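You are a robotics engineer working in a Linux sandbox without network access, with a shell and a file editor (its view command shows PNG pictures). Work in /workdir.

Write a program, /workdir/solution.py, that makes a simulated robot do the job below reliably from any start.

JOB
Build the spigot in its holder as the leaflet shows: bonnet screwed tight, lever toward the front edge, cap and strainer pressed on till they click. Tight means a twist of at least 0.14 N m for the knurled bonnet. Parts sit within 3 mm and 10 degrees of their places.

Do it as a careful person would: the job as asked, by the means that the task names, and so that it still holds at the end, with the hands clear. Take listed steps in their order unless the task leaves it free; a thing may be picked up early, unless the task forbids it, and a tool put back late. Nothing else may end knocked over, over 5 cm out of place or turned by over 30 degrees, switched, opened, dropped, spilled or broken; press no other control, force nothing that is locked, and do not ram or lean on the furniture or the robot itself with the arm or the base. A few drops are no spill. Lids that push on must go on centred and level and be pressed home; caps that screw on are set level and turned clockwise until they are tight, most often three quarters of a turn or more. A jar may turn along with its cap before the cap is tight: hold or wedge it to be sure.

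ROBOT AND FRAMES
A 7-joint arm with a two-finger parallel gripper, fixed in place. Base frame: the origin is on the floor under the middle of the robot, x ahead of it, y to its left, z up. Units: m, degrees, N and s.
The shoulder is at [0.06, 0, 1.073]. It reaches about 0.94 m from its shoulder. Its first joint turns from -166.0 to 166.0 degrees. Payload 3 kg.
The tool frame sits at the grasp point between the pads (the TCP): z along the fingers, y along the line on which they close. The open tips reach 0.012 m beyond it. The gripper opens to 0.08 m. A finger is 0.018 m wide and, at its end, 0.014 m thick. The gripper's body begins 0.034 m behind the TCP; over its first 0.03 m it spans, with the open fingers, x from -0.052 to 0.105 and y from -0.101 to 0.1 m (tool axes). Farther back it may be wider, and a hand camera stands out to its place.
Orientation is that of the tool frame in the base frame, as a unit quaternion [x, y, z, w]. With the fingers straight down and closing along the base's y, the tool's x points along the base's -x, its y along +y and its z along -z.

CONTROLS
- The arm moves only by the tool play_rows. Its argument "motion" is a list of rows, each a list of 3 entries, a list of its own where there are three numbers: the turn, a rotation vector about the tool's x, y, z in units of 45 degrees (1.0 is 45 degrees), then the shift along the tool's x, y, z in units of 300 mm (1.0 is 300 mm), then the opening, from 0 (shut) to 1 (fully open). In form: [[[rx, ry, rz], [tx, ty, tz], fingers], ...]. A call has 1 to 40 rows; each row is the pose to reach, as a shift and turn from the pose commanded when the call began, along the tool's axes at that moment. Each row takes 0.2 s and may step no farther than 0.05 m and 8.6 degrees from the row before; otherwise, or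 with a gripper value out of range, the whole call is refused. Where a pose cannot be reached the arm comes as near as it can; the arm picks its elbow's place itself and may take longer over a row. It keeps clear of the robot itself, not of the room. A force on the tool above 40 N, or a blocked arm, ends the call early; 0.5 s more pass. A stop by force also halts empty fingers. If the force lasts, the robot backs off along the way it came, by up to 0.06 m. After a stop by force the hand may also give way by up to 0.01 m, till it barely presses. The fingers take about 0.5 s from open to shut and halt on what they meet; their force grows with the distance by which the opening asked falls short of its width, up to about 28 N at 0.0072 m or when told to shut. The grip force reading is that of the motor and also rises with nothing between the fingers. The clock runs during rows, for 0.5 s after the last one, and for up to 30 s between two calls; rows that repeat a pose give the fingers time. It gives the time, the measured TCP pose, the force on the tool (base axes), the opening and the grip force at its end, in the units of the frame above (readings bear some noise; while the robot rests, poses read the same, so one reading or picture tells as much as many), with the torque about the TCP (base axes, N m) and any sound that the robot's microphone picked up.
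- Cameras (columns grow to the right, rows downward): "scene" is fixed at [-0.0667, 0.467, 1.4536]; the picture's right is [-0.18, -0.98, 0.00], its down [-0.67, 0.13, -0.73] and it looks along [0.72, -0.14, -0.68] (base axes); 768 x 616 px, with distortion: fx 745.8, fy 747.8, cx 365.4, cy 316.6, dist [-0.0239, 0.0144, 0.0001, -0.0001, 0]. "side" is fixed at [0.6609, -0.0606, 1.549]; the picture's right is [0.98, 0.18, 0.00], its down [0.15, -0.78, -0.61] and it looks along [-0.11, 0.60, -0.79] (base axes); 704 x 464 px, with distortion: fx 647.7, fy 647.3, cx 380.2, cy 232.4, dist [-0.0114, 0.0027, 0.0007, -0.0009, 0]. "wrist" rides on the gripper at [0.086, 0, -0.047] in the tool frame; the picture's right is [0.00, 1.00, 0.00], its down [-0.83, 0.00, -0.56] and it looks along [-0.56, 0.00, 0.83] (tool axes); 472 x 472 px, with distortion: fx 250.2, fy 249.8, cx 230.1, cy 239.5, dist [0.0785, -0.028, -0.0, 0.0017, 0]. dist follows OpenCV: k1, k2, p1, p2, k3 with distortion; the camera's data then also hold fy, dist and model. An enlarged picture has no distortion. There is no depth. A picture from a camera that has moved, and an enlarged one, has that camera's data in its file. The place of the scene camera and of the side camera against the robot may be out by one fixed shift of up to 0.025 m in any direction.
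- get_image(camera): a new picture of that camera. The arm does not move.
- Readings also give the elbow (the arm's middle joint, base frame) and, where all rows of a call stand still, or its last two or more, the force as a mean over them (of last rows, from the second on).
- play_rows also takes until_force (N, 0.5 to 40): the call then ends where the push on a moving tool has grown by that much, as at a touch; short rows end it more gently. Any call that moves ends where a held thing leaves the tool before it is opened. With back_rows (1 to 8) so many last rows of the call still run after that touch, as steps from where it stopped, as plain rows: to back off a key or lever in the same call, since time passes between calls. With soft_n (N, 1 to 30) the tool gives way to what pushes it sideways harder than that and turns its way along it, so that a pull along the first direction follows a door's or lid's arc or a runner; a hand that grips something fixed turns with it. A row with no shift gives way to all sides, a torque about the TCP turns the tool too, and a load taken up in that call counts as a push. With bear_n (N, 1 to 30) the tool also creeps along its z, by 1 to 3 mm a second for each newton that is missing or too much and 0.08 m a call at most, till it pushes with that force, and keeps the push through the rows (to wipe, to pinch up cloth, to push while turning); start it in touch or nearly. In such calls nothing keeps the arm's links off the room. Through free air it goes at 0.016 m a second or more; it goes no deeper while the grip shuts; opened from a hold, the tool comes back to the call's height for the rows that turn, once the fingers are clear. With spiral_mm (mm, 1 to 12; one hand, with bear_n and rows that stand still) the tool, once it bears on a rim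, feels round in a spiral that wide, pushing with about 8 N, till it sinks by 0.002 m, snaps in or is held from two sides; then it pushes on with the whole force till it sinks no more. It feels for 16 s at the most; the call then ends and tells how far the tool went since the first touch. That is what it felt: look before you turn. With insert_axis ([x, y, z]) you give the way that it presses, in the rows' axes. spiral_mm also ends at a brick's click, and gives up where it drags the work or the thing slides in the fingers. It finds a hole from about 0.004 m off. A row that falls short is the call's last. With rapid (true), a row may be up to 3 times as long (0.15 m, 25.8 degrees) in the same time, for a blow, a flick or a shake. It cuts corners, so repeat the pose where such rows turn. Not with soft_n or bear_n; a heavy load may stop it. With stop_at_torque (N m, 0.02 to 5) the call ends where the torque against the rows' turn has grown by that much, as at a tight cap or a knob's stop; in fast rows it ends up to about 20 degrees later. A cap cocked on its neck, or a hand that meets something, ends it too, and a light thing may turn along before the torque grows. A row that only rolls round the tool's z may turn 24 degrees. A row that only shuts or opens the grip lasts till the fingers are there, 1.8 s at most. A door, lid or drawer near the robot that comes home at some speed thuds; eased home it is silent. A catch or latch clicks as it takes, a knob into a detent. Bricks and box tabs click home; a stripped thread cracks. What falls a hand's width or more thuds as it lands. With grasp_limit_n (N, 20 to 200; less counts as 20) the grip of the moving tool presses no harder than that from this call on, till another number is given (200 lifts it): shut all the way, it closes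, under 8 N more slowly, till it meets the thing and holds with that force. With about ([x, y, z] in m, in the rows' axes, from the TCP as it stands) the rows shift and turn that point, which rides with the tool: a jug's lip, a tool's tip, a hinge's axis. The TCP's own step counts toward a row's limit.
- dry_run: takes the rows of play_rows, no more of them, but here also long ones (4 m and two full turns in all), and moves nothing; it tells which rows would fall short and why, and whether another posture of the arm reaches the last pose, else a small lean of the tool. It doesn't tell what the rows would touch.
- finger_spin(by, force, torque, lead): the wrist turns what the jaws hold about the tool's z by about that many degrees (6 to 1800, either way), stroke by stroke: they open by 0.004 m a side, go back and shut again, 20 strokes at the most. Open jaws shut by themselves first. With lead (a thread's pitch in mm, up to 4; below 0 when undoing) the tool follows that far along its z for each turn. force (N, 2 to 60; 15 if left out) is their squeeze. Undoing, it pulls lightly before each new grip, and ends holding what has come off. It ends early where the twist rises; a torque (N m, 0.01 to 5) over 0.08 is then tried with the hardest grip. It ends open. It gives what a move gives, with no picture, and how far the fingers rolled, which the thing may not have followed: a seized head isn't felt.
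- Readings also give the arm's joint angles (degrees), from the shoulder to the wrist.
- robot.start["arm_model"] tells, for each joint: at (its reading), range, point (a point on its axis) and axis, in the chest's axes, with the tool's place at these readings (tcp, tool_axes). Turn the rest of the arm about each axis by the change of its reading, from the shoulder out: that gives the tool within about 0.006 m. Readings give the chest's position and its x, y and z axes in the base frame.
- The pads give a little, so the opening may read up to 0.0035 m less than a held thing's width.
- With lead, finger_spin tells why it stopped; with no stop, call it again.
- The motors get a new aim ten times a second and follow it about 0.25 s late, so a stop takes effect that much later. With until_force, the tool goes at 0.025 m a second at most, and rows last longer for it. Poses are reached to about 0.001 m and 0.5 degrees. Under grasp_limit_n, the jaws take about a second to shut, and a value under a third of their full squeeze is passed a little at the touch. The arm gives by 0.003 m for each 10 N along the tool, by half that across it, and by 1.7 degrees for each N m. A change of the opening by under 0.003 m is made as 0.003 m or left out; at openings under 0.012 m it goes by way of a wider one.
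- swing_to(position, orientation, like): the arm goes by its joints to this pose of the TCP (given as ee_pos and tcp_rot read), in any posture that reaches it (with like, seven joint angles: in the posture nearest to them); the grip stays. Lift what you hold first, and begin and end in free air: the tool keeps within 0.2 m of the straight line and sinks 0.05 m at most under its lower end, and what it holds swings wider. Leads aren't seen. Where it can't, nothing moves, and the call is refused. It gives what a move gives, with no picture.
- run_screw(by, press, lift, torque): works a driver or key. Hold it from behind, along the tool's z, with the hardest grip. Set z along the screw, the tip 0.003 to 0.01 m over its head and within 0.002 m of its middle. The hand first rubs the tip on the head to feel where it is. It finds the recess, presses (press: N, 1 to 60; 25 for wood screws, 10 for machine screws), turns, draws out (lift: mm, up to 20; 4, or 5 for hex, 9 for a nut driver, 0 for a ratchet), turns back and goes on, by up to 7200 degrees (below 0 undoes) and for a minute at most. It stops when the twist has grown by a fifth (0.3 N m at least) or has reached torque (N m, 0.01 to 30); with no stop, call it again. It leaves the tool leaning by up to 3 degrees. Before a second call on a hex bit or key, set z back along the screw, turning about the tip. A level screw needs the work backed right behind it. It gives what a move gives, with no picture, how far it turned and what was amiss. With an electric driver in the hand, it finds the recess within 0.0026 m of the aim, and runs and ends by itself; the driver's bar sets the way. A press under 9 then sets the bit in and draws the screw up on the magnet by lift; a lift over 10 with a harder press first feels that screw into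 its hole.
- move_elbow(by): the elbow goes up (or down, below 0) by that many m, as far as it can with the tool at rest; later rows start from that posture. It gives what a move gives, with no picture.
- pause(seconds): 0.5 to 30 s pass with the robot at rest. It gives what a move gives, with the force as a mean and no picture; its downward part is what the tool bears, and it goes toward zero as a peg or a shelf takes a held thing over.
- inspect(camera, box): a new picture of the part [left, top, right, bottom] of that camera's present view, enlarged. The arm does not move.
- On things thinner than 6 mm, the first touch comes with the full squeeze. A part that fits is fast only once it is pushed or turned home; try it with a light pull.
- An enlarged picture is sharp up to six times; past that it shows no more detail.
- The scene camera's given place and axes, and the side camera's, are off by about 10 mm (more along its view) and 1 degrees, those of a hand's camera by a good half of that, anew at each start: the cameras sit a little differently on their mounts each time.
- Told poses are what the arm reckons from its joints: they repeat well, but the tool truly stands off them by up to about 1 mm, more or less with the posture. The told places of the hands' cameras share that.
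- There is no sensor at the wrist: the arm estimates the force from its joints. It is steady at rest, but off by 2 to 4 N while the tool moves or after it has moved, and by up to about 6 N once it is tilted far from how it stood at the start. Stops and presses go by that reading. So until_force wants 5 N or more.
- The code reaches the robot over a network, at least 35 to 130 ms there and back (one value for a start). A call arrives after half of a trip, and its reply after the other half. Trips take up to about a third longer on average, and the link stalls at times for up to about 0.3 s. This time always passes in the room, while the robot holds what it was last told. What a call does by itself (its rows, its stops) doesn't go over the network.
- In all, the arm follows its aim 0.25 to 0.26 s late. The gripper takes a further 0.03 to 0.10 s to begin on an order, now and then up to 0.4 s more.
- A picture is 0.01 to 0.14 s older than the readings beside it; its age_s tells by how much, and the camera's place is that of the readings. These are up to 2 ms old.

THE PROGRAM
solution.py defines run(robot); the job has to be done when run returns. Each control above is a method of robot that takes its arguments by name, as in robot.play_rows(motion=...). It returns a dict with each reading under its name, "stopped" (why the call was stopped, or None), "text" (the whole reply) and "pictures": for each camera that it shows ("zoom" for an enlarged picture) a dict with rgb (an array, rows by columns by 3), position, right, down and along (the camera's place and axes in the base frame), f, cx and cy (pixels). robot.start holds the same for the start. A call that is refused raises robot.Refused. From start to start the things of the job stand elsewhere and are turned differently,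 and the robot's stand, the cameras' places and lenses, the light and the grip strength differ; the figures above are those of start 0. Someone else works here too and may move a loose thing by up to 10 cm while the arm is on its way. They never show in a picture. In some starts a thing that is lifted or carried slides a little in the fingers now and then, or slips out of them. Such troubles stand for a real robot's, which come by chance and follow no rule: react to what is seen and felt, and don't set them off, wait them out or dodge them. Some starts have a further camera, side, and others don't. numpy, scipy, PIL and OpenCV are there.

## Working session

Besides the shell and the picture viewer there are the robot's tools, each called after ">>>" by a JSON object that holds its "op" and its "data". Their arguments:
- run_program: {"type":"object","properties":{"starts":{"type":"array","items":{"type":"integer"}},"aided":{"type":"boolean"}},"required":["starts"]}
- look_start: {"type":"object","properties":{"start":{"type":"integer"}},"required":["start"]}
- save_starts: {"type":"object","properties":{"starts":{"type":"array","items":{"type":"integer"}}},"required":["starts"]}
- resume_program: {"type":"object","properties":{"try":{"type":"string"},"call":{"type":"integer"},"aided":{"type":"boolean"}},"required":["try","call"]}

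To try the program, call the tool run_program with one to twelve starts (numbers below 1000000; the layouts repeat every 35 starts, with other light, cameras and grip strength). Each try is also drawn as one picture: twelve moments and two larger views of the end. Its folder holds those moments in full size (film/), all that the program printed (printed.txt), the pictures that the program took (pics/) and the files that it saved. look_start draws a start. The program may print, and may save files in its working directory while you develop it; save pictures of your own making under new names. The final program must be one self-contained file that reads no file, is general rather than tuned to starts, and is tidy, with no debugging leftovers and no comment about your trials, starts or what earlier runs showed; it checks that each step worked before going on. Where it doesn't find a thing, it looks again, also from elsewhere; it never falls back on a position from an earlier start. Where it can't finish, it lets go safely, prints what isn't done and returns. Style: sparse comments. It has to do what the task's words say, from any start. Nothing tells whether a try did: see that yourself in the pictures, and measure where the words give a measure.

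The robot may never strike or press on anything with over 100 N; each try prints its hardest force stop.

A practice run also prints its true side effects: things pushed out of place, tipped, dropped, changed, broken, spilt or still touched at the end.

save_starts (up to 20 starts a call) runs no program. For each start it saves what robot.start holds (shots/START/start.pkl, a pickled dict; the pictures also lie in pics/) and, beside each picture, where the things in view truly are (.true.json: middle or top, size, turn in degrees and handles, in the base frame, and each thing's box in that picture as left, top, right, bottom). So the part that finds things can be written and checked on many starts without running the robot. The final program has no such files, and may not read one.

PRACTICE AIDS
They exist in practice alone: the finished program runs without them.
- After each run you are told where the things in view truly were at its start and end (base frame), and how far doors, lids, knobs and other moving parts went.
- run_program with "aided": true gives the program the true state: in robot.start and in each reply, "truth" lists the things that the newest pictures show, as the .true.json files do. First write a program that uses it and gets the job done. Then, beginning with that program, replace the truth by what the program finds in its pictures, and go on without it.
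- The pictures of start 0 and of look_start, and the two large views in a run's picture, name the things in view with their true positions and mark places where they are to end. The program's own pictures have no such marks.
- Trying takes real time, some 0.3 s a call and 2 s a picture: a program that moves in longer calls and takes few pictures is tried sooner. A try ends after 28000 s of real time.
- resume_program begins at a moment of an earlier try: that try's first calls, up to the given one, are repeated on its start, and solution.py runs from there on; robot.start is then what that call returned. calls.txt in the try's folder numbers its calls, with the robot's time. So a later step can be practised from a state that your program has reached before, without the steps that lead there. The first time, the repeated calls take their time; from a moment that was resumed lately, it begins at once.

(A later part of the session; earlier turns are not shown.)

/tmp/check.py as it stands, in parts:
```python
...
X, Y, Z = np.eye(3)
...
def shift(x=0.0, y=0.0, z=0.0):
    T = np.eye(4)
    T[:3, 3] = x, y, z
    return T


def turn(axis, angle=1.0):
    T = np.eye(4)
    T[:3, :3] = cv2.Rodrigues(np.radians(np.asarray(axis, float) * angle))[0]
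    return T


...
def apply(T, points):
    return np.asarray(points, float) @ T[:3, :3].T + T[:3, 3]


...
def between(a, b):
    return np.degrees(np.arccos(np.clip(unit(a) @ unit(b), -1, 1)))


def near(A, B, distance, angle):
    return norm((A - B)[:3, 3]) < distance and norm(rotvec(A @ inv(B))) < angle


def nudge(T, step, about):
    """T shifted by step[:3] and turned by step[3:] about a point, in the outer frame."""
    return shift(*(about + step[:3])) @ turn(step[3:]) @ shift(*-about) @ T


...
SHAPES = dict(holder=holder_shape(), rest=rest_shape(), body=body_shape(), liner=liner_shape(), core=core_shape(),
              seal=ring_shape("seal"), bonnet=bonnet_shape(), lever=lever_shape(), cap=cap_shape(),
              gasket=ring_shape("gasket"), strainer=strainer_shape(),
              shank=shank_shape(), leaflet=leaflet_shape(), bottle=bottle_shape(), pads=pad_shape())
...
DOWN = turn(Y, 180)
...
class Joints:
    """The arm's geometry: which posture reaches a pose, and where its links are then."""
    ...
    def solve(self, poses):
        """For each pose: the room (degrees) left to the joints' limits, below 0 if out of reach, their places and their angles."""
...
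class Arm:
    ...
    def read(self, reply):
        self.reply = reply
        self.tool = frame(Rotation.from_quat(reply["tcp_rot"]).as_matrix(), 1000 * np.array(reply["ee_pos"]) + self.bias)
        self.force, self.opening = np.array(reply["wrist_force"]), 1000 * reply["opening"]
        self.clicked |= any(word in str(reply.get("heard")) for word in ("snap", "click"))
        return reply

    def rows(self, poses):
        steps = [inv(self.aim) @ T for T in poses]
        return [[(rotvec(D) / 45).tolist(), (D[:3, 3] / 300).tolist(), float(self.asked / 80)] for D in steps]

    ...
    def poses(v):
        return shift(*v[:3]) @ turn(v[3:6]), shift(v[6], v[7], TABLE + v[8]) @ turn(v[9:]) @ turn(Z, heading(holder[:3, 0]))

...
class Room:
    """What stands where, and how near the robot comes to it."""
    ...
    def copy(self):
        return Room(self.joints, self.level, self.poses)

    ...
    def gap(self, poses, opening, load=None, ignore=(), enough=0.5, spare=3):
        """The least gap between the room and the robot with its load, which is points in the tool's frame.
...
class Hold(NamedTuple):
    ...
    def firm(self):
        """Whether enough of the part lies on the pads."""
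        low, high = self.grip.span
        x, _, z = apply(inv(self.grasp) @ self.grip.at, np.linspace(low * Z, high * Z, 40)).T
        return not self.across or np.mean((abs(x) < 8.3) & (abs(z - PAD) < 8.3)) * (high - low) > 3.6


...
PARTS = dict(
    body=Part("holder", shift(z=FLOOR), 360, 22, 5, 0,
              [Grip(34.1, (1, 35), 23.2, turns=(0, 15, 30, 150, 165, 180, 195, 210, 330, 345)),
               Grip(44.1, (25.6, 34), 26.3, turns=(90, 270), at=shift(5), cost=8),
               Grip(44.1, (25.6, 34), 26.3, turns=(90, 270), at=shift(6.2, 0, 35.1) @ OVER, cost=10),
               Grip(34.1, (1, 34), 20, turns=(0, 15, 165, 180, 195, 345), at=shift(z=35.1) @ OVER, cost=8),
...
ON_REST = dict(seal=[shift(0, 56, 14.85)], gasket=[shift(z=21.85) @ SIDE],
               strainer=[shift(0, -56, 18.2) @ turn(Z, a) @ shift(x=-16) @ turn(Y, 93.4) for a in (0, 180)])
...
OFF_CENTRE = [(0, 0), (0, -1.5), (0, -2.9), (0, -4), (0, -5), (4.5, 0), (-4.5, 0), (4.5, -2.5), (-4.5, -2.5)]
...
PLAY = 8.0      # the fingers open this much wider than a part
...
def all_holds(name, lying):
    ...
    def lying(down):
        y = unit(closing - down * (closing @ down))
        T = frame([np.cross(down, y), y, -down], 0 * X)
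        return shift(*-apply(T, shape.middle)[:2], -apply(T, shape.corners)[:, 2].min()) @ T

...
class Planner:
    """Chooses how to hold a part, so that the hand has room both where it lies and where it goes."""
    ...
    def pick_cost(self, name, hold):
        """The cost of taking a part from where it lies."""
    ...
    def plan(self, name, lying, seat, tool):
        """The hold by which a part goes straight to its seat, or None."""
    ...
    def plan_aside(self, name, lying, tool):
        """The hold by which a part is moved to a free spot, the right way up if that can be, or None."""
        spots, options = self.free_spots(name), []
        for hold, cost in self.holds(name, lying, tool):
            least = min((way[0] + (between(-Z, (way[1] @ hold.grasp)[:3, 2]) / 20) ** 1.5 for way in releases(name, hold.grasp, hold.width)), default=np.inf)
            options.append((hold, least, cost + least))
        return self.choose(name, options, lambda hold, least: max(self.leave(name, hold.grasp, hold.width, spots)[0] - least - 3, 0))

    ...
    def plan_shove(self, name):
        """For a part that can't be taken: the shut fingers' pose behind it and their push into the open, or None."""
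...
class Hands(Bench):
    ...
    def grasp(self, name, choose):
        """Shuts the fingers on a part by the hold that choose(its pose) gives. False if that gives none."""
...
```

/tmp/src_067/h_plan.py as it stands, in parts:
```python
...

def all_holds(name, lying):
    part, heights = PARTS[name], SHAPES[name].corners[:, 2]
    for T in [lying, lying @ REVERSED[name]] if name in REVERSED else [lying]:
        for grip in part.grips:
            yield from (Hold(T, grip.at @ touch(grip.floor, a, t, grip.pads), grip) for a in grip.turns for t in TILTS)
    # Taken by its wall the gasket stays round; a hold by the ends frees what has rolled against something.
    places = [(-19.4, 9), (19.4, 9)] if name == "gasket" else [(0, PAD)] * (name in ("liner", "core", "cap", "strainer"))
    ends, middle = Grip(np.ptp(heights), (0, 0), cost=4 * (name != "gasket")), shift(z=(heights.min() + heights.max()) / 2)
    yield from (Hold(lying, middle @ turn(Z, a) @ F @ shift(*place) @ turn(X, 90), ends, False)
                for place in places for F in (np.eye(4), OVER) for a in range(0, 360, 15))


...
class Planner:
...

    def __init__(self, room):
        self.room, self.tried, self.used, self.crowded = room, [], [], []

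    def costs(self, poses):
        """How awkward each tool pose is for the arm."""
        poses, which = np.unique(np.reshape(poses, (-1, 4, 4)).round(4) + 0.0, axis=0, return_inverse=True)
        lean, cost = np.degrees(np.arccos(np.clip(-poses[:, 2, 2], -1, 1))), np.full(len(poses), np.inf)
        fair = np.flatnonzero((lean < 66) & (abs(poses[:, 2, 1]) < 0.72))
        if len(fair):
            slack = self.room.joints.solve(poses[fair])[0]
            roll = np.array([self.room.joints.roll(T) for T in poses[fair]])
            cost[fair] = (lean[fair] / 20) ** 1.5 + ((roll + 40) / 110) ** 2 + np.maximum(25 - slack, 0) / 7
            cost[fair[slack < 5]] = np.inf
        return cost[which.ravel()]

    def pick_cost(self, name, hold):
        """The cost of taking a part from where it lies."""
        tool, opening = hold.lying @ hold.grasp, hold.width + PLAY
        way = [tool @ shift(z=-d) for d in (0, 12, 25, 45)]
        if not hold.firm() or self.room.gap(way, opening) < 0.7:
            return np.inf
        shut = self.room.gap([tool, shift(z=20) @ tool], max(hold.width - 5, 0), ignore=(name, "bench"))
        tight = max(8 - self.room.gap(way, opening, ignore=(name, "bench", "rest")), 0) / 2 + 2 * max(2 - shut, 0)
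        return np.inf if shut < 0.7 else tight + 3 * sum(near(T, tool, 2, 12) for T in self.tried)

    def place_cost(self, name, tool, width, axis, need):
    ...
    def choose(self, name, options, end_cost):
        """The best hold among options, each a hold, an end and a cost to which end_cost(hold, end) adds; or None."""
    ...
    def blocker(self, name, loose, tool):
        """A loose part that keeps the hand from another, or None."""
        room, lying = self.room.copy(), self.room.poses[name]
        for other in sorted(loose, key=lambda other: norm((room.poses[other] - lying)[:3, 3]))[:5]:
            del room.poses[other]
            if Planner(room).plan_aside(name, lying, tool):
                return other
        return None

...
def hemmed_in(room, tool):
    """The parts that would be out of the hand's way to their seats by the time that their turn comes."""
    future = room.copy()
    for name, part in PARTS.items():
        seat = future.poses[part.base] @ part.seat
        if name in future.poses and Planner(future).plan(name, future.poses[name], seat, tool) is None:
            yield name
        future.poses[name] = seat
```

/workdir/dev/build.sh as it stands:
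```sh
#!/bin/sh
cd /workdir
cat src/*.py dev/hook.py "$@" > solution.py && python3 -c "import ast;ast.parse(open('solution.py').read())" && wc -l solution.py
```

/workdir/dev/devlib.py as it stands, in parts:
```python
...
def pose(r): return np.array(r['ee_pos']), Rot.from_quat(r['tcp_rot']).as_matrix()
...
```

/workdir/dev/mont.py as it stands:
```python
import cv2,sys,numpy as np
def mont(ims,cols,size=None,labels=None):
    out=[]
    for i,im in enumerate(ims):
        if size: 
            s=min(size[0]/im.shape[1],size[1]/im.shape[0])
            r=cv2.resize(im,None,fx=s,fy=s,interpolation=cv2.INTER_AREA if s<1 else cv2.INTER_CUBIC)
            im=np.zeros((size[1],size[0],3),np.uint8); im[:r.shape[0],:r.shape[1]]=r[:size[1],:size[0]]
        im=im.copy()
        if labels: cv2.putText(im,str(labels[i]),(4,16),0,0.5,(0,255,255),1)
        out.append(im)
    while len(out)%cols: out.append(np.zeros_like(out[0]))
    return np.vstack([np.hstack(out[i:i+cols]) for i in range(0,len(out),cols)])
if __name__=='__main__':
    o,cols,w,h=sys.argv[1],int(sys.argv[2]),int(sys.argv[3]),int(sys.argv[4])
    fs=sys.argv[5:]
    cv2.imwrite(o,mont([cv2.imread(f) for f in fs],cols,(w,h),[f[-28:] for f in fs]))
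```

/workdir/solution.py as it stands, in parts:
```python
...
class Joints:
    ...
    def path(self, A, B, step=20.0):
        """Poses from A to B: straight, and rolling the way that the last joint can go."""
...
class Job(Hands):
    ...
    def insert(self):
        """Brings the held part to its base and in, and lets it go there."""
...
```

View /workdir/v/m1.png

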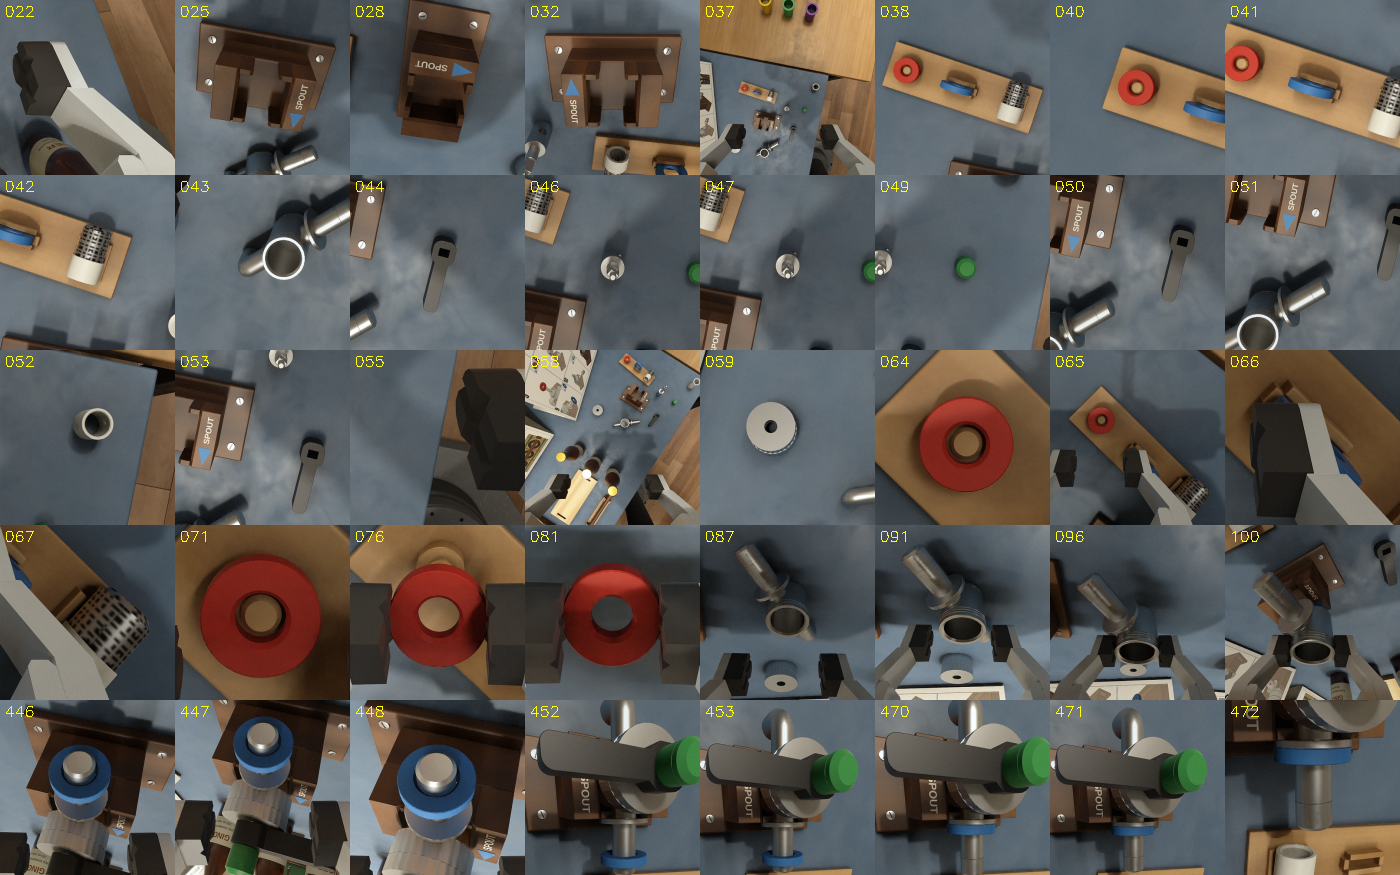

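```bash
cd /workdir && cp solution.py /tmp/final_069.py && python3 - <<'E'
import sys,glob,os,cv2
sys.path.insert(0,'dev')
from mont import mont
fs=sorted(glob.glob('runs/069_start162/pics/*_zoom.png'))
n=[int(os.path.basename(f)[:3]) for f in fs]
sel=[f for f,k in zip(fs,n) if 372<=k<=446][:32]
cv2.imwrite('v/m1.png',mont([cv2.imread(f) for f in sel],8,(175,175),[os.path.basename(f)[:3] for f in sel]))
E
cat dev/run_dev.py; cat dev/hook.py; cat dev/lib.py; dev/build.sh dev/run_dev.py
```

```text
_run = run
def run(robot):
    try:
        _run(robot)
    finally:
        job = _JOB[0]
        note('END', 'cpu %.0f real %.0f' % (_time.process_time(), _time.time() - _T0), job.doubts)
        _save(he=job.arm.eye_error, poses=job.poses, start=robot.start)


# ---- development hooks
import pickle as _pk, time as _time, os as _os, traceback as _tb
_LOG, _OV, _CALLS, _JOB = [], [], [0], []
_T0 = _time.time()
_NOTES = open('notes.txt', 'w')
def _fmt(a):
    if isinstance(a, np.ndarray) and a.shape == (4, 4):
        r = rotvec(a)
        if np.linalg.norm(r) < 12: return "[%.2f %.2f %.2f | %.1f %.1f %.1f]" % (*a[:3, 3], *r)
        return "[%.1f %.1f %.1f | z %.3f %.3f %.3f yaw %.1f]" % (*a[:3, 3], *a[:3, 2], heading(a[:3, 0]))
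    if isinstance(a, np.ndarray): return str(a.round(1).tolist())
    if isinstance(a, float): return "%.2f" % a
    return str(a)
def note(*a):
    a = list(a)
    if len(a) > 1 and isinstance(a[-2], View):
        items, view = a.pop(), a.pop(); pts = []
        if a[0].strip() == 'sight': return
        for shape, T in items:
            p, t = visible(shape, T, view)
            if len(p): pts.append((view.project(apply(T, p)), np.isfinite(gaps(view, T, p, t, max(0.2 * view.scale(apply(T, shape.middle)), 1.2))[1])))
        _LOG[view.index]['marks'] = pts; a.append('#%d' % view.index)
    print("c%d" % _CALLS[0], *[_fmt(x) for x in a], file=_NOTES, flush=True)
    if str(a[0]) == 'DONE' and _JOB: _state(_JOB[0], a[1])
def truths(arm, *names):
    return [(t['name'].split()[1], t['centre'], t['yaw'], t['tilt']) for t in arm.reply.get('truth') or [] if t['name'].split()[1] in names]
def _state(job, tag):
    _pk.dump(dict(call=_CALLS[0], poses=job.poses, built=job.built, fallen=job.fallen, he=job.arm.eye_error, level=job.room.level, asked=job.arm.asked, bias=job.arm.bias, bench=job.bench, start=job.arm.robot.start), open(f'state_{tag}.pkl', 'wb'))
_picture = Arm.picture
def _logged(self, camera, box):
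    v = _picture(self, camera, box); v.index = len(_LOG)
    _LOG.append(dict(png=cv2.imencode('.png', v.rgb)[1], f=v.f, centre=v.centre, pose=v.pose, tool=getattr(v, 'tool', None), opening=self.opening,
                     truth=self.reply.get('truth'), joints=self.reply['joint angles'], t=self.reply['time_s'], call=_CALLS[0],
                     poses=dict(_JOB[0].poses) if _JOB else None, held=(_JOB[0].holding, _JOB[0].held) if _JOB else None))
    return v
Arm.picture = _logged
_init = Bench.__init__
def _remember(self, robot):
    _JOB.append(self); _init(self, Counted(robot))
Bench.__init__ = _remember
def _save(**more):
    _pk.dump(dict(views=_LOG, **more), open('log.pkl', 'wb'))
class Counted:
    def __init__(self, robot): self._robot, self.start, self.Refused = robot, robot.start, robot.Refused
    def __getattr__(self, name):
        f = getattr(self._robot, name)
        def call(**kw):
            r = f(**kw); _CALLS[0] += 1
            if r.get('heard'): note('   heard', r['heard'], 'in', name)
            return r
        return call
class Resumed:
    def __init__(self, robot, old):
        self._robot = robot
        self.start = {**old, **robot.start, 'pictures': old['pictures'], 'arm_model': old['arm_model']}
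    def __getattr__(self, name): return getattr(self._robot, name)
def restored(robot, path):
    d = _pk.load(open(path, 'rb')); job = Job(Resumed(robot, d['start'])); _CALLS[0] = d['call']
    job.poses.update(d['poses']); job.built, job.fallen, job.arm.eye_error, job.room.level, job.arm.asked = d['built'], d['fallen'], d['he'], d['level'], d['asked']
    job.done = list(job.built); job.leaflet_score, job.bench = 0.9, d.get('bench', np.array([-0.2, -0.1, 5]))
    job.arm.bias = d['bias']; job.arm.read(robot.start); job.arm.aim = job.arm.tool
    return job
import glob,os,pickle,sys,time
for _f in sorted(glob.glob('/workdir/src/*.py')): exec(compile(open(_f).read(),_f,'exec'))
from mont import mont
def told(c): return frame(np.array([c['right'],c['down'],c['along']]).T,np.array(c['position'])*1000)
def overlay(view,items,zoom=1):
    im=cv2.resize(view.rgb[:,:,::-1],None,fx=zoom,fy=zoom,interpolation=cv2.INTER_CUBIC).copy()
    for shape,T in items:
        p,t=visible(shape,T,view)
        if not len(p): continue
        px=max(0.2*view.scale(apply(T,shape.middle)),1.2)
        g=gaps(view,T,p,t,px)[1]
        for a,gg in zip(view.project(apply(T,p)),g):
            cv2.circle(im,tuple(int(round(((x+.5)*zoom-.5)*8)) for x in a),9,(0,255,0) if np.isfinite(gg) else (255,0,255),-1,cv2.LINE_AA,3)
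    return im
def logged(run, i):
    d=pickle.load(open(f'/workdir/runs/{run}/log.pkl','rb'))['views'][i]
    v=View(dict(rgb=cv2.imdecode(d['png'],1),f=d['f'],cx=d['centre'][0],cy=d['centre'][1]),d['pose']); v.tool=d['tool']; v.opening=d['opening']; v.truth=d['truth']
    return v
def edge_image(view,zoom=2):
    im=cv2.resize(view.rgb[:,:,::-1],None,fx=zoom,fy=zoom,interpolation=cv2.INTER_CUBIC).copy()
    for a in view.edge_at: cv2.circle(im,tuple(int(round(((x+.5)*zoom-.5)*8)) for x in a),5,(0,0,255),-1,cv2.LINE_AA,3)
    return im
2300 solution.py
```

View /workdir/v/m1.png

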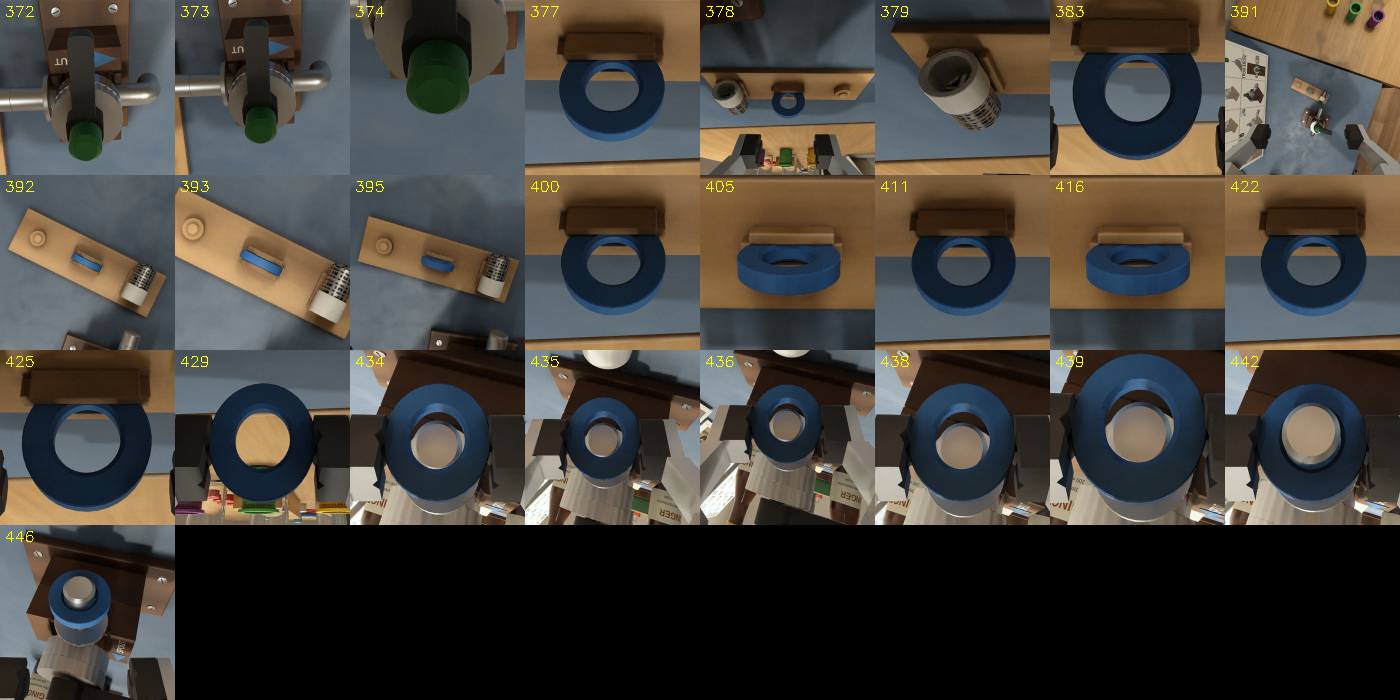

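>>> {"op": "run_program", "data": {"starts": [162]}}

```text
start 162: the program ran to its end; ended at 603 s after 403 calls; force stops 0; side effects: none; picture: runs/070_start162/film.png
truly, at the start (base frame, m): spigot body middle [0.677, 0.01, 0.758], turned -94.0 degrees; valve liner middle [0.777, -0.299, 0.755], turned 63.0 degrees; valve core middle [0.769, -0.156, 0.773], turned 14.0 degrees; stem seal middle [0.933, -0.057, 0.755], turned -52.0 degrees; spigot lever middle [0.667, -0.114, 0.746], turned -138.0 degrees; shank gasket middle [0.889, -0.09, 0.762], turned -142.0 degrees; knurled bonnet middle [0.753, 0.105, 0.75], turned -64.0 degrees; stem cap middle [0.721, -0.213, 0.748], turned -57.0 degrees; mesh strainer middle [0.847, -0.129, 0.757], turned 114.0 degrees; gift bottle middle [0.486, 0.1, 0.812], turned -70.0 degrees; gift bottle middle [0.547, 0.161, 0.812], turned -45.0 degrees; carrying handle middle [0.34, 0.192, 0.761], turned 45.0 degrees; handle rest middle [0.339, 0.191, 0.749], turned -45.0 degrees; gift bottle middle [0.607, 0.221, 0.812], turned -20.0 degrees; carrier base middle [0.424, 0.276, 0.746], turned -45.0 degrees; handle knob middle [0.456, 0.392, 0.75], turned -45.0 degrees
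truly, at the end (base frame, m): spigot body middle [0.769, -0.056, 0.792], turned -45.0 degrees; valve liner middle [0.769, -0.055, 0.793], turned 44.0 degrees; valve core middle [0.769, -0.056, 0.811], turned -41.0 degrees; stem seal middle [0.769, -0.055, 0.811], turned 80.0 degrees; spigot lever middle [0.755, -0.072, 0.829], turned -41.0 degrees; shank gasket middle [0.79, -0.077, 0.791], turned 45.0 degrees; knurled bonnet middle [0.769, -0.055, 0.812], turned -77.0 degrees; stem cap middle [0.769, -0.056, 0.843], turned -48.0 degrees; mesh strainer middle [0.847, -0.129, 0.757], turned 140.0 degrees; gift bottle middle [0.486, 0.1, 0.812], turned -70.0 degrees; gift bottle middle [0.547, 0.161, 0.812], turned -45.0 degrees; gift bottle middle [0.607, 0.221, 0.812], turned -20.0 degrees; carrying handle middle [0.34, 0.192, 0.761], turned 45.0 degrees; handle rest middle [0.339, 0.191, 0.749], turned -45.0 degrees
Not fitted: strainer.
Trouble: the strainer can't be reached.
```

```bash
cd /workdir && grep -n -E "strainer|hemmed|blocker|rest |AGAIN|END" runs/070_start162/notes.txt | cut -c1-220; ls runs/070_start162; grep -n "note(" src/h_plan.py src/j_job.py | grep -E "hemmed|blocker|plan" | cut -c1-200
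```

```text
8:c20 rest [891.1 -89.5 739.2 | z 0.000 0.000 1.000 yaw 127.1] 0.76
9:c21 seal on rest [-0.09 56.13 14.77 | -0.6 -0.4 -0.0] 0.79 #9
10:c22 gasket on rest [0.1 0.6 21.8 | z 1.000 0.008 0.002 yaw 0.3] 0.58 #10
11:c23 strainer on rest [-15.0 -56.8 17.7 | z 1.000 0.001 -0.015 yaw 180.0] 0.60 #11
24:c37 hemmed in seal
29:c41 rest lies [888.4 -89.3 739.1 | z 0.000 0.000 1.000 yaw -52.8] 0.80 change [-1.76 -2.01 -0.10 | -0.0 -0.0 0.0] #25
33:c43 strainer lies [835.0 -110.4 757.3 | z 0.580 -0.813 -0.052 yaw 125.2] 0.41 change [-0.47 -0.49 -2.19 | 1.7 2.1 0.1] #27
123:c152 rest lies [890.1 -90.9 739.4 | z -0.001 -0.001 1.000 yaw -52.8] 0.44 change [2.30 0.39 0.09 | 0.1 0.0 -0.0] #62
127:c154 strainer lies [835.6 -112.8 757.5 | z 0.599 -0.799 -0.047 yaw 126.2] 0.57 change [-0.29 -0.94 2.23 | -1.4 -0.3 -0.0] #64
285:c351 rest lies [889.7 -89.5 739.8 | z -0.002 -0.000 1.000 yaw -53.1] 0.83 change [-1.38 0.55 0.47 | 0.1 -0.1 -0.2] #151
287:c352 strainer lies [835.3 -111.1 757.5 | z 0.599 -0.799 -0.054 yaw 126.1] 0.65 change [0.09 0.83 -1.48 | -0.0 0.4 0.0] #152
326:c401 blocker None
341:<run_path>.Unfinished: the strainer can't be reached
343:c403 END cpu 138 real 761 ["the strainer can't be reached"]
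calls.txt
film
film.png
log.pkl
notes.txt
pics
printed.txt
solution.py
state_body.pkl
state_bonnet.pkl
state_cap.pkl
state_core.pkl
state_gasket.pkl
state_lever.pkl
state_liner.pkl
state_prepare.pkl
state_seal.pkl
state_survey.pkl
src/j_job.py:88:            note(name, "plan lean %.0f roll %.0f" % (between(-Z, tool[:3, 2]), arm.joints.roll(tool)), "G", hold.grasp, hold.width)
src/j_job.py:462:        note("blocker", other)
src/j_job.py:476:            note("hemmed in", name)
```

```bash
cd /workdir && cat > dev/t162.py <<'E'
exec(open('/workdir/dev/lib.py').read())
def note(*a): pass
def load(run,tag):
    d=pickle.load(open(f'/workdir/runs/{run}/state_{tag}.pkl','rb'))
    return Room(Joints(d['start']),d['level'],d['poses']),d
if __name__=='__main__':
    np.set_printoptions(precision=1,suppress=True,linewidth=160)
    for run,tag in (('070_start162','survey'),('067_start127','survey'),('070_start162','gasket')):
        room,d=load(run,tag)
        fut=room.copy()
        for name,part in PARTS.items():
            if name=='strainer': break
            if name not in d['built']: fut.poses[name]=fut.poses[part.base]@part.seat
        seat=fut.poses['body']@PARTS['strainer'].seat
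        H=inv(room.poses['holder'])
        print(run,tag,'strainer',(H@room.poses['strainer'])[:3,3],(H@room.poses['strainer'])[:3,2]*10,'body',(H@fut.poses['body'])[:3,3],'shoulder',apply(H,room.joints.shoulder))
        tool=shift(600,0,1000)@DOWN
        t=time.time(); P=Planner(fut); h=P.plan('strainer',fut.poses['strainer'],seat,tool)
        print(' plan',time.time()-t,h and (H@h.lying@h.grasp), h and h.across, h and P.pick_cost('strainer',h))
        if h: print('  gap',fut.gap([h.lying@h.grasp@shift(z=-k) for k in (0,12,25,45)],h.width+PLAY), fut.joints.solve([h.lying@h.grasp@shift(z=-k) for k in (0,12,25,45)])[0])
        t=time.time(); h=P.plan_aside('strainer',fut.poses['strainer'],tool)
        print(' aside',time.time()-t,h and (H@h.lying@h.grasp), h and h.across)
        t=time.time(); print(' shove',P.plan_shove('strainer') is not None,time.time()-t)
E
OMP_NUM_THREADS=1 python3 dev/t162.py
```

```text
070_start162 survey strainer [86.1  7.7 17.5] [ 9.9 -1.2 -0.2] body [-0.  -0.  34.1] shoulder [-535.8 -470.3  334.5]
 plan 2.489572525024414 [[ 1.  -0.1 -0.  99.2]
 [-0.1 -1.   0.   6.1]
 [-0.   0.  -1.  25.6]
 [ 0.   0.   0.   1. ]] True 1.2101155767881995
  gap 3.6353107829296505 [ 6.8  8.8 10.5 12.3]
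 aside 1.5308210849761963 [[ 1.  -0.1 -0.  99.2]
 [-0.1 -1.   0.   6.1]
 [-0.   0.  -1.  25.6]
 [ 0.   0.   0.   1. ]] True
 shove False 0.16659832000732422
067_start127 survey strainer [85.1  4.8 18.1] [ 9.9 -1.1 -0.7] body [ 0.  -0.  34.1] shoulder [-541.6 -461.5  334.6]
 plan 2.201462745666504 None None None
 aside 2.200655460357666 None None
 shove False 0.022737741470336914
070_start162 gasket strainer [84.6  6.4 17.5] [ 9.9 -1.3 -0.5] body [-1.8 -0.7 34.2] shoulder [-535.9 -471.2  333.8]
 plan 2.265117883682251 None None None
 aside 2.228192090988159 None None
 shove False 0.022394657135009766
```

```bash
cd /workdir && cat > dev/t162b.py <<'E'
__name__='x'
exec(open('/workdir/dev/t162.py').read())
np.set_printoptions(precision=1,suppress=True,linewidth=180)
for run,tag in (('070_start162','gasket'),('070_start162','survey')):
    room,d=load(run,tag)
    for name,part in PARTS.items():
        if name=='strainer': break
        if name not in d['built']: room.poses[name]=room.poses[part.base]@part.seat
    H=inv(room.poses['holder']); P=Planner(room); rows=[]
    holds=list(all_holds('strainer',room.poses['strainer']))
    holds=[h for h in holds if (h.lying@h.grasp)[2,2]<-0.4 and abs((h.lying@h.grasp)[2,1])<0.72]
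    sl,_,ang=room.joints.solve([h.lying@h.grasp for h in holds])
    for h,s,a in zip(holds,sl,ang):
        if s<0: continue
        for x,z in OFF_CENTRE:
            m=h._replace(grasp=h.grasp@shift(x*h.across,0,z)); tool=m.lying@m.grasp
            way=[tool@shift(z=-k) for k in (0,12,25,45)]
            g=room.gap(way,m.width+PLAY,enough=-5,spare=-2)
            if g>-0.5: rows.append((g,s,m.firm(),m.across,x,z,(H@tool)[:3,3],(H@tool)[:3,2]*10,(H@tool)[:3,0]*10,a,room.gap([tool,shift(z=20)@tool],m.width-5,ignore=('strainer','bench'),spare=-2)))
    print(tag,len(rows))
    for r in sorted(rows,key=lambda r:-r[1])[:14]: print('gap %.1f slack %.1f'%r[:2],*r[2:10],'shut %.1f'%r[10])
print(room.joints.range)
E
OMP_NUM_THREADS=1 python3 dev/t162b.py
```

```text
gasket 7
gap 0.0 slack 28.6 True True 0 -2.9 [97.5  3.1 22.8] [-0.2  2.6 -9.6] [ 9.9 -1.3 -0.5] [ -11.6   67.     1.2   60.6   17.    45.7 -148.9] shut -1.3
gap 0.8 slack 28.6 True True 0 -4 [97.6  2.8 23.8] [-0.2  2.6 -9.6] [ 9.9 -1.3 -0.5] [ -11.6   67.     1.2   60.6   17.    45.7 -148.9] shut -1.0
gap 1.1 slack 28.6 True True 0 -5 [97.6  2.5 24.8] [-0.2  2.6 -9.6] [ 9.9 -1.3 -0.5] [ -11.6   67.     1.2   60.6   17.    45.7 -148.9] shut -0.4
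gap -0.1 slack 28.6 True True -4.5 -2.5 [93.1  3.8 22.6] [-0.2  2.6 -9.6] [ 9.9 -1.3 -0.5] [ -11.6   67.     1.2   60.6   17.    45.7 -148.9] shut -1.4
gap 0.0 slack 8.8 True True 0 -4 [98.8  2.7 23.7] [-1.9  2.8 -9.4] [ 9.7 -0.8 -2.2] [ -13.5   76.8    1.3   40.8   20.7   64.4 -150.3] shut -1.3
gap 0.8 slack 8.8 True True 0 -5 [99.   2.4 24.6] [-1.9  2.8 -9.4] [ 9.7 -0.8 -2.2] [ -13.5   76.8    1.3   40.8   20.7   64.4 -150.3] shut -1.1
gap -0.4 slack 8.8 True True -4.5 -2.5 [94.2  3.4 23.2] [-1.9  2.8 -9.4] [ 9.7 -0.8 -2.2] [ -13.5   76.8    1.3   40.8   20.7   64.4 -150.3] shut -1.5
survey 18
gap 0.8 slack 30.4 True True 0 -2.9 [98.9  4.5 23.3] [ 0.2  2.6 -9.7] [ 9.9 -1.2 -0.2] [ -11.2   66.3    1.1   62.4   15.8   42.9 -148.8] shut -1.0
gap 1.1 slack 30.4 True True 0 -4 [98.9  4.3 24.3] [ 0.2  2.6 -9.7] [ 9.9 -1.2 -0.2] [ -11.2   66.3    1.1   62.4   15.8   42.9 -148.8] shut -0.5
gap 1.9 slack 30.4 True True 0 -5 [98.9  4.  25.3] [ 0.2  2.6 -9.7] [ 9.9 -1.2 -0.2] [ -11.2   66.3    1.1   62.4   15.8   42.9 -148.8] shut 0.4
gap 0.4 slack 30.4 True True 4.5 -2.5 [103.4   4.1  22.8] [ 0.2  2.6 -9.7] [ 9.9 -1.2 -0.2] [ -11.2   66.3    1.1   62.4   15.8   42.9 -148.8] shut -1.1
gap 0.5 slack 30.4 True True -4.5 -2.5 [94.5  5.2 23. ] [ 0.2  2.6 -9.7] [ 9.9 -1.2 -0.2] [ -11.2   66.3    1.1   62.4   15.8   42.9 -148.8] shut -1.1
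gap -0.3 slack 12.9 True True 0 -2.9 [100.    4.4  23.2] [-1.6  2.8 -9.5] [ 9.8 -0.8 -1.8] [ -13.1   74.7    1.3   44.9   19.8   60.7 -151. ] shut -1.3
gap 0.8 slack 12.9 True True 0 -4 [100.2   4.1  24.2] [-1.6  2.8 -9.5] [ 9.8 -0.8 -1.8] [ -13.1   74.7    1.3   44.9   19.8   60.7 -151. ] shut -1.0
gap 1.1 slack 12.9 True True 0 -5 [100.3   3.9  25.2] [-1.6  2.8 -9.5] [ 9.8 -0.8 -1.8] [ -13.1   74.7    1.3   44.9   19.8   60.7 -151. ] shut -0.7
gap 0.2 slack 12.9 True True -4.5 -2.5 [95.5  4.9 23.6] [-1.6  2.8 -9.5] [ 9.8 -0.8 -1.8] [ -13.1   74.7    1.3   44.9   19.8   60.7 -151. ] shut -1.2
gap 0.6 slack 5.7 True True 0 0 [99.1  6.1 20.6] [ -0.2   0.  -10. ] [ 9.9 -1.2 -0.2] [  -9.    77.8    0.    37.7    0.6   65.1 -136.5] shut -0.6
gap 1.9 slack 5.7 True True 0 -1.5 [99.1  6.1 22.1] [ -0.2   0.  -10. ] [ 9.9 -1.2 -0.2] [  -9.    77.8    0.    37.7    0.6   65.1 -136.5] shut 0.1
gap 1.9 slack 5.7 True True 0 -2.9 [99.1  6.1 23.5] [ -0.2   0.  -10. ] [ 9.9 -1.2 -0.2] [  -9.    77.8    0.    37.7    0.6   65.1 -136.5] shut 1.5
gap 2.6 slack 5.7 True True 0 -4 [99.2  6.1 24.6] [ -0.2   0.  -10. ] [ 9.9 -1.2 -0.2] [  -9.    77.8    0.    37.7    0.6   65.1 -136.5] shut 2.6
gap 3.6 slack 5.7 True True 0 -5 [99.2  6.1 25.6] [ -0.2   0.  -10. ] [ 9.9 -1.2 -0.2] [  -9.    77.8    0.    37.7    0.6   65.1 -136.5] shut 3.6
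[[-164.  164.]
 [ -99.   99.]
 [-164.  164.]
 [   6.  174.]
 [-164.  164.]
 [ -33.  179.]
 [-209.  119.]]
```

```bash
cd /workdir && python3 - <<'E'
import glob,re
by={}
for f in sorted(glob.glob('runs/*/state_survey.pkl')):
    r=f.split('/')[1]; s=int(r.split('start')[1])
    if int(r[:3])>=55: by[s%35]=r
print(len(by),sorted(set(range(35))-set(by)))
open('dev/layouts.txt','w').write(' '.join(by[k] for k in sorted(by)))
print(open('dev/layouts.txt').read())
E
sed -n 60,112p src/j_job.py; sed -n 455,490p src/j_job.py
```

```text
35 []
064_start70 064_start71 064_start72 064_start73 067_start109 064_start75 064_start76 066_start77 064_start78 064_start79 064_start80 064_start81 064_start82 066_start83 067_start119 066_start85 066_start86 067_start122 067_start123 066_start89 067_start125 066_start91 070_start162 067_start128 066_start94 067_start130 066_start96 067_start132 066_start98 066_start99 067_start135 067_start136 066_start102 067_start138 060_start34
        if self.squashed:
            # The picture can't tell both a ring's width and its distance.
            starts, play = [(ring_shape(name, arm.opening + more), prior) for more in (0, 0.5, 1, 1.5, 2)], 0.02
        else:
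            starts, play = [(SHAPES[name], shift(*axes @ step) @ prior) for step in (0 * X, 3 * X, -3 * X, 3 * Z, -3 * Z)], 2
        fits = [(*refine(shape, T, [view], (play, 0.3, 2, 1, 4, 1.5), (2.5, 1.5, 0.8, 0.4, 0.25), prior, axes), shape) for shape, T in starts]
        T, score, shape = max(fits, key=lambda fit: fit[1])
        if score < FOUND:
            slid = [view.tool @ turn(Y, a) @ self.held for a in range(-30, 31, 6)]
            T, score = max((T, score), search(shape, slid, [view], (10, 10, 10), 2, (3, 3, 3, 4, 4, 4)), key=lambda fit: fit[1])
        note("in hand", inv(view.tool) @ T, score, "change", (inv(view.tool) @ T - self.held)[:3, 3], rotvec(inv(view.tool) @ T @ inv(self.held)), "open", arm.opening, arm.reply["grasp_force"], view, [(shape, T)])
        if score > 0.3:
            self.held = inv(view.tool) @ T

    def lose(self):
        name, self.holding = self.holding, None
        self.fallen.add(name)
        self.last_seen[name] = self.arm.tool[:3, 3]
        raise Again(f"the {name} has left the fingers")

    def grasp(self, name, choose):
        """Shuts the fingers on a part by the hold that choose(its pose) gives. False if that gives none."""
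        arm = self.arm
        for attempt in range(5):
            hold = choose(self.poses[name])
            if hold is None:
                return False
            self.poses[name], self.width, tool = hold.lying, hold.width, hold.lying @ hold.grasp
            note(name, "plan lean %.0f roll %.0f" % (between(-Z, tool[:3, 2]), arm.joints.roll(tool)), "G", hold.grasp, hold.width)
            if attempt and near(arm.tool, tool @ BACK, 12, 16):
                break
            arm.asked = self.width + PLAY
            if not self.go(tool @ BACK):
                raise Again(f"the way to the {name} is not clear")
            self.confirm(name, 8)
        arm.asked = self.width + PLAY
        arm.move(tool @ BACK)
        self.planner.tried.append(tool)
        try:
            if arm.move(tool @ shift(z=-12), 8, until_force=8):
                raise Again(f"the fingers met something above the {name}")
            self.confirm(name, 3)
            end = shift(*(self.poses[name] - hold.lying)[:3, 3]) @ tool
            if arm.follow([end @ shift(z=-d) for d in (9, 5, 2.5, 1.5, 0.8, 0.3, 0)], until_force=8):
                raise Again(f"the fingers met something beside the {name}")
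            lightly = hold.across and name == "gasket"
            arm.grip(self.width - 2.2 if lightly else 0)
            if arm.opening > self.width + 0.7 or lightly and arm.reply["grasp_force"] > 15:
                arm.grip(self.width + PLAY)
                raise Again(f"the fingers caught more than the {name}")
        except Again:
            arm.move(tool @ BACK)
            raise

    def make_room(self, name):
        """Moves a part to a free spot, or first a neighbour that is in the hand's way."""
        self.locate(name)
        if self.move_aside(name):
            return
        other = self.planner.blocker(name, self.loose(name), self.arm.tool)
        note("blocker", other)
        self.planner.crowded.append(self.poses[name][:3, 3])
        if other and self.move_aside(other):
            raise Again(f"the {other} was in the way of the {name}")
        if name in self.fallen and self.shove(name):
            raise Again(f"the {name} lies where it can't be taken")
        raise Unfinished(f"the {name} can't be reached")

    def prepare(self):
        self.find_holder()
        self.circle_holder()
        self.survey()
        note("DONE", "survey")
        for name in list(hemmed_in(self.room, self.arm.tool)):
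            note("hemmed in", name)
            with suppress(Unfinished):
                self.persist(self.make_room, name)
        note("DONE", "prepare")

    def build(self):
        for name in PARTS:
            if name not in self.done:
                self.persist(self.fit, name)
                self.done.append(name)
                note("DONE", name)
        self.persist(self.centre_body)

    def withdraw(self):
        if self.holding:
```

```bash
cd /workdir && cat > dev/t_margin.py <<'E'
__name__='x'
exec(open('/workdir/dev/t162.py').read())
runs=open('/workdir/dev/layouts.txt').read().split()[int(sys.argv[1])::2]
rng=np.random.default_rng(int(sys.argv[1])); tool=shift(600,0,1000)@DOWN
def jig(T,shape,mm,deg,flat=False):
    s=np.r_[rng.uniform(-mm,mm,2),rng.uniform(-.6,.6),rng.uniform(-deg,deg,3)]
    if flat: s[2:5]=0
    return nudge(T,s,apply(T,shape.middle))
for run in runs:
    room,d=load(run,'survey'); fut=room.copy(); out=[]
    for name,part in PARTS.items():
        seat=fut.poses[part.base]@part.seat
        if name in fut.poses:
            if Planner(fut).plan(name,fut.poses[name],seat,tool) is None:
                out.append(name+':H'); res=''
            else:
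                res=''
                for k in range(5 if name in ON_REST else 2):
                    r=fut.copy(); P=Planner(r)
                    common=np.r_[rng.uniform(-1.5,1.5,2),0]
                    if 'rest' in r.poses: r.poses['rest']=shift(*common)@jig(r.poses['rest'],SHAPES['rest'],0.7,0.4,True)
                    T=r.poses[name]=shift(*common)@jig(r.poses[name],SHAPES[name],0.7,2,name not in ON_REST)@turn(Z,rng.uniform(0,15)*(not part.period))
                    slide=shift(*room.poses['holder'][:3,0]*rng.uniform(-2.3,2.3))
                    for o in PARTS:
                        if o==name: break
                        r.poses[o]=slide@r.poses[o]
                    s=r.poses[part.base]@part.seat
                    ph=(0,) if part.period else (0,5,10)
                    if P.plan(name,T,s,tool): res+='.'
                    elif any(P.plan(name,T@turn(Z,a),s,tool) for a in ph[1:]): res+='p'
                    elif P.plan_aside(name,T,tool): res+='a'
                    elif any(P.plan_aside(name,T@turn(Z,a),tool) for a in ph[1:]): res+='b'
                    else: res+='X'
                if res.strip('.'): out.append(name+':'+res)
        fut.poses[name]=seat
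    print(run,int(run.split('start')[1])%35,*out,flush=True)
E
(OMP_NUM_THREADS=1 python3 dev/t_margin.py 0 > /tmp/m0.txt 2>&1 &) ; (OMP_NUM_THREADS=1 python3 dev/t_margin.py 1 > /tmp/m1.txt 2>&1 &) ; sleep 560; cat /tmp/m0.txt /tmp/m1.txt
```

```text
064_start70 0
064_start72 2
067_start109 4 seal:H
064_start76 6
064_start78 8
064_start80 10
064_start71 1
064_start73 3
064_start75 5
066_start77 7
064_start79 9
```

```bash
sleep 570; cat /tmp/m0.txt /tmp/m1.txt | grep ":" ; cat /tmp/m0.txt /tmp/m1.txt | wc -l
```

```text
067_start109 4 seal:H
067_start125 20 seal:H
070_start162 22 seal:H strainer:..p..
066_start85 15 core:X. strainer:H
067_start122 17 seal:pp... strainer:H
066_start91 21 gasket:H
26
```

```bash
sleep 570; cat /tmp/m0.txt /tmp/m1.txt | grep ":" ; cat /tmp/m0.txt /tmp/m1.txt | wc -l
```

```text
067_start109 4 seal:H
067_start125 20 seal:H
070_start162 22 seal:H strainer:..p..
066_start102 32 strainer:H
060_start34 34 strainer:H
066_start85 15 core:X. strainer:H
067_start122 17 seal:pp... strainer:H
066_start91 21 gasket:H
067_start130 25 seal:H strainer:H
067_start136 31 gasket:.p.p. strainer:X.ppp
35
```

```bash
cd /workdir && cat dev/ed.py && python3 - <<'E'
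exec(open('dev/ed.py').read())
import re
p='src/h_plan.py'; s=open(p).read()
def rep(a,b):
    global s
    assert s.count(a)==1,(a,s.count(a)); s=s.replace(a,b)
rep('''    def __init__(self, room):
        self.room, self.tried, self.used, self.crowded = room, [], [], []
''','''    def __init__(self, room, margin=0.0):
        """margin: a hold has to stay possible if things lie about that much otherwise."""
        self.room, self.margin, self.tried, self.used, self.crowded = room, margin, [], [], []
''')
rep("cost[fair[slack < 5]] = np.inf","cost[fair[slack < 5 + 2 * self.margin]] = np.inf")
rep('''        tight = max(8 - self.room.gap(way, opening, ignore=(name, "bench", "rest")), 0) / 2 + 2 * max(2 - shut, 0)
        return np.inf if shut < 0.7 else tight + 3 * sum(near(T, tool, 2, 12) for T in self.tried)
''','''        beside = self.room.gap(way, opening, ignore=(name, "bench", "rest"))
        if min(shut - self.margin / 4, beside - self.margin) < 0.7:
            return np.inf
        return max(8 - beside, 0) / 2 + 2 * max(2 - shut, 0) + 3 * sum(near(T, tool, 2, 12) for T in self.tried)
''')
rep('''    """The parts that would be out of the hand's way to their seats by the time that their turn comes."""''',
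    '''    """The parts that the hand might not get at, to take them to their seats, by the time that their turn comes."""''')
rep("Planner(future).plan(name","Planner(future, 2.5).plan(name")
rep('''def all_holds(name, lying):''','''def any_hold(name, lying, choose):
    """What choose gives for a part's pose. Holds are tried 15 degrees apart; on a round part there are more in between."""
    turns = (0,) if PARTS[name].period else (0, 5, 10)
    return next(filter(None, (choose(lying @ turn(Z, a)) for a in turns)), None)


def all_holds(name, lying):''')
rep("            if Planner(room).plan_aside(name, lying, tool):","            if any_hold(name, lying, lambda T: Planner(room).plan_aside(name, T, tool)):")
open(p,'w').write(s)
p='src/j_job.py'; s=open(p).read()
rep("            hold = choose(self.poses[name])\n","            hold = any_hold(name, self.poses[name], choose)\n")
open(p,'w').write(s)
E
cat > dev/t_hem.py <<'E'
__name__='x'
exec(open('/workdir/dev/t162.py').read())
runs=open('/workdir/dev/layouts.txt').read().split()[int(sys.argv[1])::2]
tool=shift(600,0,1000)@DOWN
for run in runs:
    room,d=load(run,'survey'); out=[]
    for name in hemmed_in(room,tool):
        P=Planner(room); h=any_hold(name,room.poses[name],lambda T:P.plan_aside(name,T,tool))
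        w=Planner(room,2.5).plan_aside(name,room.poses[name],tool)
        out.append(name+(':ok' if w else ':tight' if h else ':blocked by %s'%P.blocker(name,[o for o in PARTS if o!=name and o in room.poses],tool)))
    print(run,int(run.split('start')[1])%35,*out,flush=True)
E
(OMP_NUM_THREADS=1 python3 dev/t_hem.py 0 > /tmp/m0.txt 2>&1 &) ; (OMP_NUM_THREADS=1 python3 dev/t_hem.py 1 > /tmp/m1.txt 2>&1 &) ; sleep 450; cat /tmp/m0.txt /tmp/m1.txt | grep ":" ; cat /tmp/m0.txt /tmp/m1.txt | wc -l
```

```text
def sub(path, old, new, count=1):
    path='/workdir/'+path; s=open(path).read(); assert old in s, (path, old); open(path,'w').write(s.replace(old,new,count))
def cut(path, start, end, new):
    path='/workdir/'+path; s=open(path).read(); a=s.index(start); b=s.index(end,a) if end else len(s); open(path,'w').write(s[:a]+new+s[b:])
067_start109 4 seal:tight strainer:ok
067_start125 20 seal:ok
070_start162 22 seal:ok gasket:ok strainer:tight
066_start102 32 strainer:ok
060_start34 34 strainer:ok
066_start85 15 core:ok strainer:ok
067_start122 17 seal:tight strainer:ok
066_start91 21 seal:ok gasket:ok
067_start130 25 seal:ok strainer:ok
067_start136 31 gasket:ok strainer:ok
35
```

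```bash
cd /workdir && cat > dev/t_aside.py <<'E'
__name__='x'
exec(open('/workdir/dev/t162.py').read())
rng=np.random.default_rng(1); tool=shift(600,0,1000)@DOWN
np.set_printoptions(precision=1,suppress=True,linewidth=180)
def jig(T,shape,mm,deg,flat=False):
    s=np.r_[rng.uniform(-mm,mm,2),rng.uniform(-.6,.6),rng.uniform(-deg,deg,3)]
    if flat: s[2:5]=0
    return nudge(T,s,apply(T,shape.middle))
for a in sys.argv[1:]:
    run,name=a.split(':'); room,d=load(run,'survey'); res=''
    for k in range(12):
        r=room.copy(); P=Planner(r); common=np.r_[rng.uniform(-2,2,2),0]
        r.poses['rest']=shift(*common)@jig(r.poses['rest'],SHAPES['rest'],0.7,0.4,True)
        T=r.poses[name]=shift(*common)@jig(r.poses[name],SHAPES[name],0.7,2)@turn(Z,rng.uniform(0,15))
        h=any_hold(name,T,lambda T:P.plan_aside(name,T,tool))
        if h:
            t=h.lying@h.grasp; way=[t@shift(z=-k) for k in (0,12,25,45)]
            res+=' %.0f/%.0f/%.1f'%(between(-Z,t[:3,2]),r.joints.solve([t])[0][0],r.gap(way,h.width+PLAY,ignore=(name,'bench','rest')))
        else: res+=' X(%s)'%P.blocker(name,[o for o in PARTS if o!=name and o in r.poses],tool)
    print(a,'lean/slack/beside',res,flush=True)
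E
(OMP_NUM_THREADS=1 python3 dev/t_aside.py 067_start109:seal 070_start162:strainer > /tmp/m0.txt 2>&1 &) ; OMP_NUM_THREADS=1 timeout 500 python3 dev/t_aside.py 067_start122:seal 067_start127:strainer; cat /tmp/m0.txt
```

```text
067_start122:seal lean/slack/beside  34/7/4.3 34/9/3.6 34/10/2.5 33/5/1.9 38/8/0.9 41/8/4.1 38/14/1.8 33/5/3.7 38/10/2.5 38/11/2.7 34/6/1.7 32/5/5.4
067_start127:strainer lean/slack/beside  7/9/4.4 6/8/4.3 6/6/4.6 5/19/0.9 7/17/2.0 9/15/2.8 5/11/3.4 8/10/3.2 7/10/4.4 9/17/1.9 9/18/2.2 6/8/4.3
067_start109:seal lean/slack/beside  34/6/3.5 34/7/2.6 39/14/1.8 38/12/1.7 38/13/2.4 34/10/1.2 38/11/2.9 34/6/3.8 37/11/2.4 38/11/2.8 39/13/1.4 33/6/4.9
```

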